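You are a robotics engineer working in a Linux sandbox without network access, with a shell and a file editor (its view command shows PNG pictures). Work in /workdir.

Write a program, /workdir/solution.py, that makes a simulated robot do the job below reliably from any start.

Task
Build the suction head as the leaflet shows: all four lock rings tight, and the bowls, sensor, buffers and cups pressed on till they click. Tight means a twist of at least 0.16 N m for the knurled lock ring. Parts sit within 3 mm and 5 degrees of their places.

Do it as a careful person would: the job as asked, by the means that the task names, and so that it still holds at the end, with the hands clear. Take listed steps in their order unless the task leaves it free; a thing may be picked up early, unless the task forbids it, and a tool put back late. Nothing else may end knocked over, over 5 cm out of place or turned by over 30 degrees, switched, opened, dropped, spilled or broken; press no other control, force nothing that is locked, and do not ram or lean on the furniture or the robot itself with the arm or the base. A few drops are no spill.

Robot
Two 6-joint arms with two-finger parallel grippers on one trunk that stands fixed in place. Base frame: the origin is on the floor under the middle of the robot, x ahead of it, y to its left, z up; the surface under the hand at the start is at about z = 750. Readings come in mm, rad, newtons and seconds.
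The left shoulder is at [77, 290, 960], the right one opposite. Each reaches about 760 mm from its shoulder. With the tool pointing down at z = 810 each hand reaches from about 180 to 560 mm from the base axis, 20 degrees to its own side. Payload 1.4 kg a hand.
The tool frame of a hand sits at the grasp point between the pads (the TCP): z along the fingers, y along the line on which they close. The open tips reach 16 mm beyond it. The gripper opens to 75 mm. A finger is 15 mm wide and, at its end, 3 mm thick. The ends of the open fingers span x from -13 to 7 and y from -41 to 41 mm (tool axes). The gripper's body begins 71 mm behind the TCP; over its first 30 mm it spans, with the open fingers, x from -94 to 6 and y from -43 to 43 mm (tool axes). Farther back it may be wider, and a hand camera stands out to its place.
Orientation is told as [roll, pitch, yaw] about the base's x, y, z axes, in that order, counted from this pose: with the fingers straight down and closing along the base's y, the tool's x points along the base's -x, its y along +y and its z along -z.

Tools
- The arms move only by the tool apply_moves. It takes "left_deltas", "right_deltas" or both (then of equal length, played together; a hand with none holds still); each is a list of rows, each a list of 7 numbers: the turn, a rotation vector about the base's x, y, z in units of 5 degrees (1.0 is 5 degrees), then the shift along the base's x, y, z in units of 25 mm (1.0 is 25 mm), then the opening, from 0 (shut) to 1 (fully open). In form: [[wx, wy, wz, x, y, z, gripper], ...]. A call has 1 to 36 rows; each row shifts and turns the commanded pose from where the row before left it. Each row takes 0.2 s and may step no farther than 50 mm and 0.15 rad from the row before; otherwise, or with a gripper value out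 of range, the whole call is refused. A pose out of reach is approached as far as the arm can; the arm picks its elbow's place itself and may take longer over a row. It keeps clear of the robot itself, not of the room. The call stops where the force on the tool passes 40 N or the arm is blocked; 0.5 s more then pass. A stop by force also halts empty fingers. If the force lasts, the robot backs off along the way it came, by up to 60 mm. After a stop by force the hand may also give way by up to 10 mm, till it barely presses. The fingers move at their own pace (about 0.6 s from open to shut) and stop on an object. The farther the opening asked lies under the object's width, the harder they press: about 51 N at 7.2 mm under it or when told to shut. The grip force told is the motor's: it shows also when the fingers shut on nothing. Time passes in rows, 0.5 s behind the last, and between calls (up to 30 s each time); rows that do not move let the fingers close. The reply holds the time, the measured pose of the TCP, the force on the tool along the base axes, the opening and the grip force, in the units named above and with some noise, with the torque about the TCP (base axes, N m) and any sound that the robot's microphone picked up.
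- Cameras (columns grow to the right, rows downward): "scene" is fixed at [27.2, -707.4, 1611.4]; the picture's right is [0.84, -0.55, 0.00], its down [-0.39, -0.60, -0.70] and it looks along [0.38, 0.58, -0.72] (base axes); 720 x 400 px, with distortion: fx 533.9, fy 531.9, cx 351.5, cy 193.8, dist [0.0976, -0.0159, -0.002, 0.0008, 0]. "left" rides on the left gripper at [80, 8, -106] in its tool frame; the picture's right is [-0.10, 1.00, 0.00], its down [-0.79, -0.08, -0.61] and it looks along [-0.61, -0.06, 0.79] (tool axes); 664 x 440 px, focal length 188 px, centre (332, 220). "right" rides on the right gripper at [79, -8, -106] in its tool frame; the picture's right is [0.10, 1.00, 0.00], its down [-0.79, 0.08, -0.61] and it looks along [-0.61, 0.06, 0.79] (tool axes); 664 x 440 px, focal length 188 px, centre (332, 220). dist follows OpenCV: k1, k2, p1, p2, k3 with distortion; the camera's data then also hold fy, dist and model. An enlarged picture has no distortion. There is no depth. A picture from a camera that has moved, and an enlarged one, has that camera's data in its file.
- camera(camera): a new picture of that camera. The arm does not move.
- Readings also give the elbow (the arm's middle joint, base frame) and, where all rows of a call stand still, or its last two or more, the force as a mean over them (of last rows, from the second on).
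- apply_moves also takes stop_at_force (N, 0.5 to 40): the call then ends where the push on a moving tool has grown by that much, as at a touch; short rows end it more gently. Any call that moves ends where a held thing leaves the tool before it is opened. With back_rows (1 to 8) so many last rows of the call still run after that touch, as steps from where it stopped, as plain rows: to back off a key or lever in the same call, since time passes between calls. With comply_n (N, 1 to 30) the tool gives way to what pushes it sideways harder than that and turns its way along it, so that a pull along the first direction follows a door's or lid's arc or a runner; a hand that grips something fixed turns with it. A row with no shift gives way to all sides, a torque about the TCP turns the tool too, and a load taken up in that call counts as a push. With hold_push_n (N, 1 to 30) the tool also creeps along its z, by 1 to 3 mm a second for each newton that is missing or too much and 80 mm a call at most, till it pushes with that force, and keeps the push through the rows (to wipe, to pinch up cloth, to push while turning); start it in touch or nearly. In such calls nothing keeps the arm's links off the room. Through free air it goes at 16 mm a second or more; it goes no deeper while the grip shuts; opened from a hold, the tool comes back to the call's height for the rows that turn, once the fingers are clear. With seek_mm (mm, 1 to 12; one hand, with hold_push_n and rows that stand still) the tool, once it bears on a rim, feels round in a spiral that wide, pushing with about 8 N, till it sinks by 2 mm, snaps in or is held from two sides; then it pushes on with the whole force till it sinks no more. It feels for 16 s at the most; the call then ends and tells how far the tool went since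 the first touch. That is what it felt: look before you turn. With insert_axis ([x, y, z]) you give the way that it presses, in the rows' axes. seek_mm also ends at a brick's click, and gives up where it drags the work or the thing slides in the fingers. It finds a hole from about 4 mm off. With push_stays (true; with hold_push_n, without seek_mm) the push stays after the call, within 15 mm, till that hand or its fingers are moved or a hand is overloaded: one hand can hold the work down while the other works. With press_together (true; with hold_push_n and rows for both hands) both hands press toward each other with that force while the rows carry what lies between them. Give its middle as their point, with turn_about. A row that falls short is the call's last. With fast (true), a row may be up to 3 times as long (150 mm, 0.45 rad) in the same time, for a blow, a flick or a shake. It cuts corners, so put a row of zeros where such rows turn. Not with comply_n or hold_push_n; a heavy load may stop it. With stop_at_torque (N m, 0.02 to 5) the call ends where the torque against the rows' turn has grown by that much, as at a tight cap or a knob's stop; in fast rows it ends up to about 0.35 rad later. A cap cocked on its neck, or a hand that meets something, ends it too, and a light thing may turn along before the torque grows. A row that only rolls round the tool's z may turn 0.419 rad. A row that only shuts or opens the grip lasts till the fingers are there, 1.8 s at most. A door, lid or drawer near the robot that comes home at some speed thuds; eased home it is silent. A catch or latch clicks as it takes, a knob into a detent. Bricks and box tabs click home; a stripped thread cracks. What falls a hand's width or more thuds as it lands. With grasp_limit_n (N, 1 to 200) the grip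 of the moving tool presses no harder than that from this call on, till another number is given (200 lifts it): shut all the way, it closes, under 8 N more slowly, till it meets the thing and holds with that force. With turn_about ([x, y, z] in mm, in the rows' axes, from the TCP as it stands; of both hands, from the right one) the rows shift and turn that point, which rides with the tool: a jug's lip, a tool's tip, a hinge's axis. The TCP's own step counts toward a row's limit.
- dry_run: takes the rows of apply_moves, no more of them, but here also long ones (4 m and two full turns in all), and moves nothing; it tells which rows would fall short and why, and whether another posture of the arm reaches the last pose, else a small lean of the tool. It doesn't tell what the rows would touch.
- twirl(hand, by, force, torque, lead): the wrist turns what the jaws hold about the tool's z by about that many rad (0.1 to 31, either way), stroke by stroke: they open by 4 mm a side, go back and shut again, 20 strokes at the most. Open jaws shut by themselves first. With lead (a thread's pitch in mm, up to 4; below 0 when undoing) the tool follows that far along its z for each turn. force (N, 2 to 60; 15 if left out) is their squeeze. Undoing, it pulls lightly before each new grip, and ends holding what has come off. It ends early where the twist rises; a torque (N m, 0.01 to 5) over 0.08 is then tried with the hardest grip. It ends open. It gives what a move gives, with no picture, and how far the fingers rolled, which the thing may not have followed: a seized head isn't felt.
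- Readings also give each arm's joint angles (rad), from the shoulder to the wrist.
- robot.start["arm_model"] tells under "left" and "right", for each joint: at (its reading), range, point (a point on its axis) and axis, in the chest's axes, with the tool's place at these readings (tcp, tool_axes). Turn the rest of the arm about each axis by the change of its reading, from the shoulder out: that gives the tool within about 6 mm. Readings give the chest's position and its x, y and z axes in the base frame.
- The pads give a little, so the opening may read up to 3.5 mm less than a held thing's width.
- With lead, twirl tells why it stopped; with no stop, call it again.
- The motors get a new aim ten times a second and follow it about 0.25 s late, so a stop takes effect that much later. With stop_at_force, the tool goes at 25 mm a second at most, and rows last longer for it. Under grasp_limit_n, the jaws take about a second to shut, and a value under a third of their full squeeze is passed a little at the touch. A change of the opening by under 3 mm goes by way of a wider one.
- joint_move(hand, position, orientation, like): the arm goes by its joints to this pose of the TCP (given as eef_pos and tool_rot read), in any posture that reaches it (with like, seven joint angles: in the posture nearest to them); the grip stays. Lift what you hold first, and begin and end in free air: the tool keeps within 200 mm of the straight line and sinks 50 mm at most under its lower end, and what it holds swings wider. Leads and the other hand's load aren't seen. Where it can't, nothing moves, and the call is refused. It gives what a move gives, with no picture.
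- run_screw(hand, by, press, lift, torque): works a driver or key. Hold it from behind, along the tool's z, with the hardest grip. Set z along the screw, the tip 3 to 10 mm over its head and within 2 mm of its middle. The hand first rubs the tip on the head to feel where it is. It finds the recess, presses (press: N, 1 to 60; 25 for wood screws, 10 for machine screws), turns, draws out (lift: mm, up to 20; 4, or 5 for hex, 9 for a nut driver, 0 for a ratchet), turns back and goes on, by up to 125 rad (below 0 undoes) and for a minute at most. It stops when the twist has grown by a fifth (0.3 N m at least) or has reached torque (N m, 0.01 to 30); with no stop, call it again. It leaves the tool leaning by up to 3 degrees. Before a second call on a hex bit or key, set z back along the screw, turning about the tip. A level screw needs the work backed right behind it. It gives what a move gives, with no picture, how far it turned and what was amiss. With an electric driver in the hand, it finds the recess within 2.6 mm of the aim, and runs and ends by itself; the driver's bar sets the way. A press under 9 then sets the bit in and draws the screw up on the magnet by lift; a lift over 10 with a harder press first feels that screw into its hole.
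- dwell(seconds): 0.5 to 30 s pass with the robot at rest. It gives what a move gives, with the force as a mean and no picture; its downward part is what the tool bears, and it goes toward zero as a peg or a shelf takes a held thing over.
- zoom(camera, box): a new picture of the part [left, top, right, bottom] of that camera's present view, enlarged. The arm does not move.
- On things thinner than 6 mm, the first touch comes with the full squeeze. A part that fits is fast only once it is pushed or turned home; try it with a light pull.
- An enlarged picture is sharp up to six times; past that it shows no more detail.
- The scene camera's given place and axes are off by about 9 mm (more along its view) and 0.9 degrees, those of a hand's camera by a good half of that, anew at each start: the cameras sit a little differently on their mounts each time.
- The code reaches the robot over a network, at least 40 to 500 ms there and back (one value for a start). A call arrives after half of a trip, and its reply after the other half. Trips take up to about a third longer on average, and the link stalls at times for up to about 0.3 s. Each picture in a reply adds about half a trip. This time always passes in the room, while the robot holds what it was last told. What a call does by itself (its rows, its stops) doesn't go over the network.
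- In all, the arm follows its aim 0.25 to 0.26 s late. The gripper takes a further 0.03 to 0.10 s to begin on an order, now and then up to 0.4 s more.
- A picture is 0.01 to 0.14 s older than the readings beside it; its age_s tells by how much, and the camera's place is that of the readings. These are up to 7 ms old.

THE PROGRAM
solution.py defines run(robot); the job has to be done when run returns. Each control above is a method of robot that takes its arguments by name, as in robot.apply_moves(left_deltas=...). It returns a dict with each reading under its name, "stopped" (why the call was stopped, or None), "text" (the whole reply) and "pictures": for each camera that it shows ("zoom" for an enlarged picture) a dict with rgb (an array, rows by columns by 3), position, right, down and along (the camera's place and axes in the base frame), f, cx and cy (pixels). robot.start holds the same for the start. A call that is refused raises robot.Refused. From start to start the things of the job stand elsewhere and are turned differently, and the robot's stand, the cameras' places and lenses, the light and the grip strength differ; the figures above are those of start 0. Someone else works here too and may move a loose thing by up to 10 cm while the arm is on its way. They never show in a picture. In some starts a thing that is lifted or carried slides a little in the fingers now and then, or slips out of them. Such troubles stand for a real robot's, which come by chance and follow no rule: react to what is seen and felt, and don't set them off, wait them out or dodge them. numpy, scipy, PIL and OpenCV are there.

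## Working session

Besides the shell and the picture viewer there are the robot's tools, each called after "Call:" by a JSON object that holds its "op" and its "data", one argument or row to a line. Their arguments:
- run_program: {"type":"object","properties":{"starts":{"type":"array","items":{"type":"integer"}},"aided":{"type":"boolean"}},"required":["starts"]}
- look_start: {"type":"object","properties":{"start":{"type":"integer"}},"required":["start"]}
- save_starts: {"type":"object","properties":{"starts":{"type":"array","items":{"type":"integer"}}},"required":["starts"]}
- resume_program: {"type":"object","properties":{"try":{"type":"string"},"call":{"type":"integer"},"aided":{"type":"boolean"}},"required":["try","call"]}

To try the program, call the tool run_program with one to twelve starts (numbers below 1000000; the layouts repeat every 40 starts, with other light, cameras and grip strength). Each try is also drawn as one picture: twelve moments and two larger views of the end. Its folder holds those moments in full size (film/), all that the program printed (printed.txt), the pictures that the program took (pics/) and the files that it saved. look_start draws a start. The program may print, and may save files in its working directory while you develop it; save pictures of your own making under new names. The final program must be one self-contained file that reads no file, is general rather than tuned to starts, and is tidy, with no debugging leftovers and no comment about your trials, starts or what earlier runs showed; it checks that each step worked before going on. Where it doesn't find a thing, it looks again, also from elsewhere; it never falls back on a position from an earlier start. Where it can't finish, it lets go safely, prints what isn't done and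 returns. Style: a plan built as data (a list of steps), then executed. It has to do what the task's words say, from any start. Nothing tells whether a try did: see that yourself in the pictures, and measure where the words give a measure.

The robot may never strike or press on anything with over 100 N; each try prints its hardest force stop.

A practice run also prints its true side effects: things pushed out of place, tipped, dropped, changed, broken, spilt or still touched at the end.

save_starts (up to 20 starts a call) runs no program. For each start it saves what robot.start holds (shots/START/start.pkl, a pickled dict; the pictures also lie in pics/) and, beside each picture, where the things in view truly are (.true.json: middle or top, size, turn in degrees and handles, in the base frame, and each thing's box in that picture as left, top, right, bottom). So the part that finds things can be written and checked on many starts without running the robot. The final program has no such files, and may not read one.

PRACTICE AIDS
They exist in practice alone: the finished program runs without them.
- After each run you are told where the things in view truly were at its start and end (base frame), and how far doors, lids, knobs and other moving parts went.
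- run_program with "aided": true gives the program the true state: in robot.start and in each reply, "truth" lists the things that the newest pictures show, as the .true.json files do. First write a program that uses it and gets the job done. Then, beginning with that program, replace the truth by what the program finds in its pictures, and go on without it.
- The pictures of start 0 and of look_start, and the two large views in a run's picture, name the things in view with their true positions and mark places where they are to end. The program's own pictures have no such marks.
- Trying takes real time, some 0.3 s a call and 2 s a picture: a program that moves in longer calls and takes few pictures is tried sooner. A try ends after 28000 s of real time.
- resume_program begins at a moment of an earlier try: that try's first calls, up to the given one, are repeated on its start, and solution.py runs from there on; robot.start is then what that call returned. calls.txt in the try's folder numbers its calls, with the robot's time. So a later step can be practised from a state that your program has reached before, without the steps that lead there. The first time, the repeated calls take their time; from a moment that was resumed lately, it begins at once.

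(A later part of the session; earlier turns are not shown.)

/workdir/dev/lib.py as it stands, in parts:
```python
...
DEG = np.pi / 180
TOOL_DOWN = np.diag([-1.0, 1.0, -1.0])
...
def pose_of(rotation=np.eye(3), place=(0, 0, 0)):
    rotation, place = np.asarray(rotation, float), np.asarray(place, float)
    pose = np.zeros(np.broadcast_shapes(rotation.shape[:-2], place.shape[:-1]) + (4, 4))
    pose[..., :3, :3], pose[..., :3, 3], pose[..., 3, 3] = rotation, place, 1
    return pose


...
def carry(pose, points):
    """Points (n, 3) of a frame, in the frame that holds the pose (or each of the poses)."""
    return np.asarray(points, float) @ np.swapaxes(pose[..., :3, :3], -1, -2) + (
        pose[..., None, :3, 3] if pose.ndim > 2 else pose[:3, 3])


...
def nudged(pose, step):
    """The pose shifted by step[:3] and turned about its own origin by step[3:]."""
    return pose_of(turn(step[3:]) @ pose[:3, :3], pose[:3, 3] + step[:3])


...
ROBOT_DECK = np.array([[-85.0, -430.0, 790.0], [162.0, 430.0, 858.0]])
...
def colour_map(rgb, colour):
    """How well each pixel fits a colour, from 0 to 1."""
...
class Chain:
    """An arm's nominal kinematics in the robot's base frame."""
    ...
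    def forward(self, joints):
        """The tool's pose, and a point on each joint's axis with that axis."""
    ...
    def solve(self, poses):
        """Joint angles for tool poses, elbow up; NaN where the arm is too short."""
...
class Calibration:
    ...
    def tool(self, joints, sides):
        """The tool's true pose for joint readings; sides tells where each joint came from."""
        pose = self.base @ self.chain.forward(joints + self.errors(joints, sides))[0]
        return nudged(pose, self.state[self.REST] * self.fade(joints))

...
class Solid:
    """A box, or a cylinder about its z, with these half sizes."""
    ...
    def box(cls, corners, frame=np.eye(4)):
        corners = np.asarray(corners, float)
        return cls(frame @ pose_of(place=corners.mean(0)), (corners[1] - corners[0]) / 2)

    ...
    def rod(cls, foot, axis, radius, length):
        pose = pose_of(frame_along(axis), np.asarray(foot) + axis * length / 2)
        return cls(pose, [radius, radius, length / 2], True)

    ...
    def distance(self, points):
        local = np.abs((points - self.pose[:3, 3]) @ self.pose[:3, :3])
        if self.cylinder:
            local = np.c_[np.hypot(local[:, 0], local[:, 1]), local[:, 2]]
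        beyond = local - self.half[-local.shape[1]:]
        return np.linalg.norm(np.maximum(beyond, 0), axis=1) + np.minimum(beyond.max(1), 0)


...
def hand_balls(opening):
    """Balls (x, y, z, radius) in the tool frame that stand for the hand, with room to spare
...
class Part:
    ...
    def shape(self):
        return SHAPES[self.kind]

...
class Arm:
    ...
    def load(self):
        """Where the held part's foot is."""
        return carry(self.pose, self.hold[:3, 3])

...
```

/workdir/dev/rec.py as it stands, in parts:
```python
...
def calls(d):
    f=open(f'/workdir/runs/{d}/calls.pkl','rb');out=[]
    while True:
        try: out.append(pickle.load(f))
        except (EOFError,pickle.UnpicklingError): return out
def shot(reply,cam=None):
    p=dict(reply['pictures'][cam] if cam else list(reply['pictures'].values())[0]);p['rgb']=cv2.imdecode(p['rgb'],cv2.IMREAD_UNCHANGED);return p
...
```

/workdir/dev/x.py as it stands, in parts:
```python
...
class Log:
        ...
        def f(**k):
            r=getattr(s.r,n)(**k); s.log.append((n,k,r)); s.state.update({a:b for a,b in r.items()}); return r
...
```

```bash
cd /workdir/dev; cat > dry2.py <<'EOF'
from rec import *
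B,OK=pickle.load(open('/workdir/tmp/dry.pkl','rb'))
balls=hand_balls(37)
deck=Solid.box(ROBOT_DECK)
def gaps(S,r,top):
    out=[]
    for p,pt,q,hand in S:
        c=carry(p,balls[:,:3]);col=Solid.rod([*pt[0,:2],850],Z,r,top-850)
        out.append(((deck.distance(c)-balls[:,3]).min(),(col.distance(c)-balls[:,3]).min()))
    return np.array(out)
for r,top in ((50,990),(55,990),(58,990),(55,970),(55,1010),(62,1000)):
    g=gaps(B,r,top);m=g.min(1);o=gaps(OK,r,top)
    print(r,top,np.percentile(m,[50,90,99,100]),(m>2).sum(),(m>5).sum(),'col-limited',np.percentile(g[g[:,0]>4,1],[5,25,50,75,95]),'ok but col<0',((o[:,1]<-5)&(o[:,0]>0)).sum())
g=gaps(B,58,990);np.set_printoptions(precision=1)
for i in np.argsort(-g.min(1))[:12]:
    p,pt,q,hand=B[i];print(g[i],p[:3,3],p[:3,2],q*57,pt[2],pt[4])
EOF
python dry2.py
```

```text
50 990 [-3.35  0.83 11.7  25.77] 84 47 col-limited [-11.65  -4.15   2.03   8.79  23.71] ok but col<0 22
55 990 [-3.58  0.21  8.57 25.77] 60 27 col-limited [-15.56  -8.18  -2.46   4.82  22.96] ok but col<0 55
58 990 [-3.75 -0.18  6.67 25.77] 46 20 col-limited [-17.39 -11.06  -4.44   1.82  20.38] ok but col<0 79
55 970 [-3.36  0.77 16.19 45.77] 80 45 col-limited [-12.45  -4.27   1.95   9.01  35.3 ] ok but col<0 29
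55 1010 [-3.73 -0.09  5.88 11.28] 52 17 col-limited [-24.49 -11.18  -4.5    2.34  14.3 ] ok but col<0 79
62 1000 [-4.01 -0.47  4.24 15.77] 31 8 col-limited [-26.03 -16.41 -10.33  -3.31  13.41] ok but col<0 124
[56.2 25.8] [184.4 311.8 929.5] [ 0.   0.1 -1. ] [  0.8 -25.5 134.8  67.1  96.5   9. ] [ -34.1  301.3 1198.1] [ 259.5  297.2 1098.9]
[31.8 23.9] [147.2 375.9 909.6] [ 0.  -0.2 -1. ] [-52.7 -14.7 135.5  67.   81.7   1.5] [  31.6  262.4 1215.3] [ 193.1  476.3 1059.4]
[38.9 15.6] [ 187.7 -269.6  911.4] [-0. -0. -1.] [ 16.2 -19.3 135.7  63.4  90.   -6.6] [  -5. -319. 1209.] [ 267.7 -239.5 1076.6]
[19.9 11.2] [ 139.7 -360.1  895.4] [-0.1  0.2 -1. ] [-49.6 -17.7 140.8  65.   86.9  19. ] [  20.8 -253.6 1211.4] [ 191.4 -455.5 1045.9]
[10.1 14.5] [164.2 216.5 894.4] [-0.4 -0.6 -0.7] [ -3.8   9.2 135.9  66.1  56.4  -1.5] [ 122.1  304.1 1220.6] [303.  316.1 968. ]
[18.6  9.3] [136.  255.3 894.1] [-0.1  0.1 -1. ] [ 45.3 -21.2 143.2  65.7  92.9 -17.4] [   6.9  354.1 1206. ] [ 193.6  164.  1045.1]
[ 9.1 14.5] [ 227.1 -249.8  816. ] [ 0.5  0.1 -0.9] [  2.5 -31.4 169.   13.9  84.2  38.2] [ -58.1 -305.2 1185. ] [ 218.7 -293.   994.7]
[50.4  8.3] [212.4 332.9 908.9] [-0.   0.5 -0.9] [ 32.8 -17.1 145.2  69.3 114.6 -95.7] [  11.1  331.7 1212.2] [ 215.   199.6 1023.1]
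[15.7  7.6] [133.4 382.3 895.3] [-0.3 -0.  -1. ] [-19.5 -22.4 143.8  73.1  92.6 -92.1] [ -16.5  272.8 1203.8] [ 226.4  359.3 1043. ]
[  7.1 245.9] [261.2 -43.6 863.1] [ 0.5 -0.  -0.9] [  76.9   24.9  112.9   32.9  119.9 -105.1] [  89.   171.3 1199.1] [145.4 -79.4 987.6]
[24.8  7.1] [ 166.7 -399.5  900.8] [-0.3 -0.2 -0.9] [  -6.4  -18.   143.2   71.1  105.5 -104.9] [  -1.6 -293.  1211. ] [ 246.4 -321.1 1034. ]
[29.   6.4] [180.  376.6 904.2] [ 0. -0. -1.] [-35.9 -17.2 135.9  60.   86.2  -1.2] [  12.8  265.6 1212.1] [ 241.4  432.3 1070.8]
```

```bash
cd /workdir/dev; cat > stiff.py <<'EOF'
from rec import *
import sys
for run in sys.argv[1:]:
    C=calls(run);st=C[0][2]
    for hand in('left','right'):
        ch=Chain(st,hand)
        def pose(r): return pose_of(Rotation.from_euler('xyz',r[hand+'_tool_rot']).as_matrix()@TOOL_DOWN,r[hand+'_eef_pos'])
        cmd=pose(st);D=[];ok=True
        for name,a,r in C[1:]:
            if name=='joint_move' and a['hand']==hand: cmd=pose_of(Rotation.from_euler('xyz',a['orientation']).as_matrix()@TOOL_DOWN,a['position']);ok=True
            if hand+'_deltas' not in a or name!='apply_moves': continue
            for row in a[hand+'_deltas']: cmd=nudged(cmd,np.r_[np.array(row[3:6])*25,np.array(row[:3])*5*DEG])
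            if r['stopped']: cmd=pose(r);continue
            if 'hold_push_n' in a or 'out of reach' in r['text']: ok=False
            if not ok: continue
            q=ch.solve(pose(r));qc=ch.solve(cmd);tool,pt,ax=ch.forward(q)
            tau=(np.cross(ax,tool[:3,3]-pt)/1000)@np.array(r[hand+'_force'])+ax@np.array(r[hand+'_ft_torque'])
            D.append((qc-q,tau))
        if len(D)<30: continue
        D=np.array(D);D=D[np.isfinite(D).all((1,2))];out=[]
        for j in range(6):
            x,y=D[:,0,j],D[:,1,j];w=np.ones(len(x))
            for _ in range(8):
                p=np.polyfit(x,y,1,w=w);e=y-np.polyval(p,x);s=1.5*np.median(abs(e));w=1/(1+(e/(2*s))**2)
            out.append('%.1f%+.2f(%.2f,sd x %.3f)'%(p[0],p[1],s,x.std()))
        print(run,hand,len(D),*out)
EOF
python stiff.py 018_start3 018_start5 018_start7 018_start8
```

```text
018_start3 left 107 -13.6-0.04(0.40,sd x 0.005) -21.8-0.55(0.56,sd x 0.014) -70.2-0.42(0.84,sd x 0.013) -0.3-0.39(0.79,sd x 0.015) -0.9+0.03(0.13,sd x 0.009) -2.8-0.01(0.08,sd x 0.007)
018_start3 right 668 -15.0-0.07(0.29,sd x 0.004) -23.5-0.26(0.66,sd x 0.015) -46.8-0.32(0.86,sd x 0.012) 3.0-0.09(0.45,sd x 0.011) -3.5+0.03(0.14,sd x 0.008) -0.8-0.01(0.08,sd x 0.015)
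018_start5 left 239 -14.5+0.01(0.26,sd x 0.005) -8.2-0.39(0.39,sd x 0.013) -32.6-0.53(0.91,sd x 0.011) -3.6-0.31(0.71,sd x 0.007) -9.3-0.00(0.14,sd x 0.004) 0.6+0.01(0.09,sd x 0.016)
018_start5 right 94 -29.6+0.07(0.30,sd x 0.005) -11.5-0.50(0.57,sd x 0.014) -14.2-0.68(1.10,sd x 0.010) -33.3-0.55(0.69,sd x 0.008) 11.1-0.01(0.09,sd x 0.004) 3.2-0.05(0.09,sd x 0.011)
018_start7 left 46 -66.9+0.12(0.39,sd x 0.018) -37.6-0.29(0.65,sd x 0.017) -4.2-0.32(1.18,sd x 0.024) -11.7-0.26(0.75,sd x 0.016) -0.6-0.01(0.14,sd x 0.012) -4.6-0.01(0.08,sd x 0.007)
018_start7 right 514 -20.3-0.01(0.28,sd x 0.006) -14.2-0.37(0.40,sd x 0.014) -26.1-0.52(0.89,sd x 0.012) 12.7-0.21(0.57,sd x 0.010) 1.3-0.00(0.15,sd x 0.007) 0.1-0.00(0.08,sd x 0.017)
018_start8 right 42 -21.8+0.05(0.27,sd x 0.005) 45.5-0.24(0.81,sd x 0.013) -50.0-0.51(1.40,sd x 0.020) 56.6-0.28(1.02,sd x 0.014) 5.2-0.00(0.09,sd x 0.004) -6.2+0.00(0.04,sd x 0.005)
```

```bash
cd /workdir/dev; cat > stiff.py <<'EOF'
from rec import *
import sys,glob,os
ALL=[]
for run in sorted(os.listdir('/workdir/runs')):
    if not os.path.exists(f'/workdir/runs/{run}/calls.pkl') or int(run[:3])<12: continue
    C=calls(run);st=C[0][2]
    if 'arm_model' not in st: continue
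    for hand in('left','right'):
        ch=Chain(st,hand)
        def pose(r): return pose_of(Rotation.from_euler('xyz',r[hand+'_tool_rot']).as_matrix()@TOOL_DOWN,r[hand+'_eef_pos'])
        cmd=pose(st);ok=True;prev=None
        for n,(name,a,r) in enumerate(C):
            if name=='joint_move' and a['hand']==hand: cmd=pose_of(Rotation.from_euler('xyz',a['orientation']).as_matrix()@TOOL_DOWN,a['position']);ok=True;prev=None
            if hand+'_deltas' not in a or name!='apply_moves': continue
            for row in a[hand+'_deltas']: cmd=nudged(cmd,np.r_[np.array(row[3:6])*25,np.array(row[:3])*5*DEG])
            if r['stopped']: cmd=pose(r);prev=None;continue
            if 'hold_push_n' in a or 'out of reach' in r['text']: ok=False
            if not ok: continue
            q=ch.solve(pose(r));qc=ch.solve(cmd);tool,pt,ax=ch.forward(q)
            tau=(np.cross(ax,tool[:3,3]-pt)/1000)@np.array(r[hand+'_force'])+ax@np.array(r[hand+'_ft_torque'])
            cur=np.array([qc-q,tau,q]);gap=cmd[2,3]-pose(r)[2,3]
            if prev is not None and np.abs(cur[2]-prev[2]).max()<0.08 and gap<-9: ALL.append(cur[:2]-prev[:2]);print(run,n,'%.0f'%gap,(cur-prev)[0]*1000,(cur-prev)[1]) if gap<-18 else 0
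            prev=cur
D=np.array(ALL);D=D[np.isfinite(D).all((1,2))];print(len(D))
for j in range(6):
    x,y=D[:,0,j],D[:,1,j];w=np.ones(len(x))
    for _ in range(8):
        p=(w*x)@y/((w*x)@x);e=y-p*x;s=1.5*np.median(abs(e));w=1/(1+(e/(2*s))**2)
    print(j,'%.1f (%.2f, sd x %.3f)'%(p,s,x.std()))
EOF
python stiff.py | cut -c1-170 | tail -n 40
```

```text
015_start5 94 -46 [  7.    77.22  32.16 -93.33  -0.53   0.94] [-0.12 -5.38 -1.89  1.32  0.02  0.01]
015_start5 95 -54 [  3.61  19.69   3.89 -11.5   -0.64   1.14] [ 0.3   8.52  4.43 -1.   -0.16  0.06]
85
0 -42.8 (0.41, sd x 0.004)
1 -88.3 (1.26, sd x 0.013)
2 -73.7 (1.15, sd x 0.012)
3 5.8 (0.79, sd x 0.018)
4 -0.4 (0.18, sd x 0.006)
5 -5.5 (0.08, sd x 0.005)
```

```bash
cd /workdir/dev; python - <<'EOF'
from rec import *
import os,re
for run in ['018_start3']+[r for r in sorted(os.listdir('/workdir/runs')) if r[:3] in('016','017')]:
    C=calls(run);k=0
    for n,(name,a,r) in enumerate(C):
        if r.get('stopped') and 'torque' in r['stopped'] and k<3:
            k+=1
            h='left' if 'left_deltas' in a else 'right'
            print(run,n,r['stopped'])
            for m in range(n-1,n+3):
                nm,aa,rr=C[m]
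                if 't' in rr: print('   ',m,nm,len(aa.get(h+'_deltas',[])),'sum roll %.1f'%(5*sum(x[2] for x in aa.get(h+'_deltas',[]))),'yaw %.1f'%np.degrees(rr[h+'_tool_rot'][2]),rr[h+'_ft_torque'],rr[h+'_gripper_width'],rr['t'])
EOF
```

```text
018_start3 223 stopped in row 20 (right hand): the torque grew by the amount asked; the commanded pose is now the measured one
    222 apply_moves 1 sum roll 0.0 yaw 136.2 [0.06, 0.0, -0.03] 24.7 329.3
    223 apply_moves 31 sum roll -225.8 yaw 4.9 [-0.19, 0.08, -0.27] 24.7 336.1
    224 apply_moves 1 sum roll 0.0 yaw 5.8 [0.0, 0.02, -0.04] 35.6 337.1
    225 apply_moves 7 sum roll 131.7 yaw 138.1 [0.01, -0.02, -0.06] 35.6 339.2
018_start3 227 stopped in row 3 (right hand): the torque grew by the amount asked; the commanded pose is now the measured one
    226 apply_moves 1 sum roll 0.0 yaw 138.1 [0.11, -0.03, -0.02] 24.4 340.3
    227 apply_moves 31 sum roll -225.8 yaw 135.0 [0.09, -0.05, -0.29] 24.4 341.4
    228 apply_moves 1 sum roll 0.0 yaw 135.8 [-0.01, 0.02, -0.06] 36.2 342.5
    229 apply_moves 2 sum roll 1.8 yaw 137.4 [-0.09, 0.02, -0.08] 36.2 343.5
018_start3 298 stopped in row 19 (right hand): the torque grew by the amount asked; the commanded pose is now the measured one
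    297 apply_moves 1 sum roll 0.0 yaw 113.9 [0.03, 0.04, -0.05] 24.8 475.5
    298 apply_moves 30 sum roll -225.6 yaw -22.0 [-0.06, -0.05, -0.23] 24.8 482.9
    299 apply_moves 1 sum roll 0.0 yaw -21.7 [-0.03, 0.0, -0.07] 35.8 484.0
    300 apply_moves 7 sum roll 134.8 yaw 113.7 [0.0, 0.04, -0.06] 35.8 486.1
016_start5 145 stopped in row 9 (right hand): the torque grew by the amount asked; the commanded pose is now the measured one
    144 apply_moves 1 sum roll 0.0 yaw 150.2 [-0.22, 0.18, -0.02] 24.5 307.9
    145 apply_moves 31 sum roll -232.5 yaw 90.4 [-0.02, -0.12, -0.19] 24.5 312.1Traceback (most recent call last):
  File "<stdin>", line 11, in <module>
IndexError: list index out of range
```

```bash
cd /workdir/dev; cat > cm.py <<'EOF'
from rec import *
import sys
out=[]
for spec in sys.argv[2:]:
    run,ns=spec.split(':');C=calls(run)
    for n in ns.split(','):
        rgb=shot(C[int(n)][2])['rgb'];m=colour_map(rgb,sys.argv[1])
        out.append(np.vstack([rgb,(np.dstack([m]*3)*255).astype(np.uint8)]))
        sel=rgb[m>0.3].astype(float);print(n,np.percentile((sel[:,1]-sel[:,2])/np.maximum(sel[:,0]-sel[:,2],1),[5,50,95]),np.percentile((sel[:,0]-sel[:,2])/(sel[:,0]+15),[5,50,95]))
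im=np.hstack(out);k=1500/im.shape[1];cv2.imwrite('/workdir/tmp/a.png',cv2.resize(im,None,fx=k,fy=k,interpolation=cv2.INTER_AREA)[...,::-1])
EOF
python cm.py orange 018_start3:618,775 018_start7:696,699
```

```text
618 [0.26 0.37 0.42] [0.34 0.64 0.71]
775 [0.33 0.4  0.42] [0.57 0.71 0.77]
696 [0.32 0.37 0.39] [0.52 0.69 0.76]
699 [0.31 0.39 0.41] [0.57 0.75 0.8 ]
```

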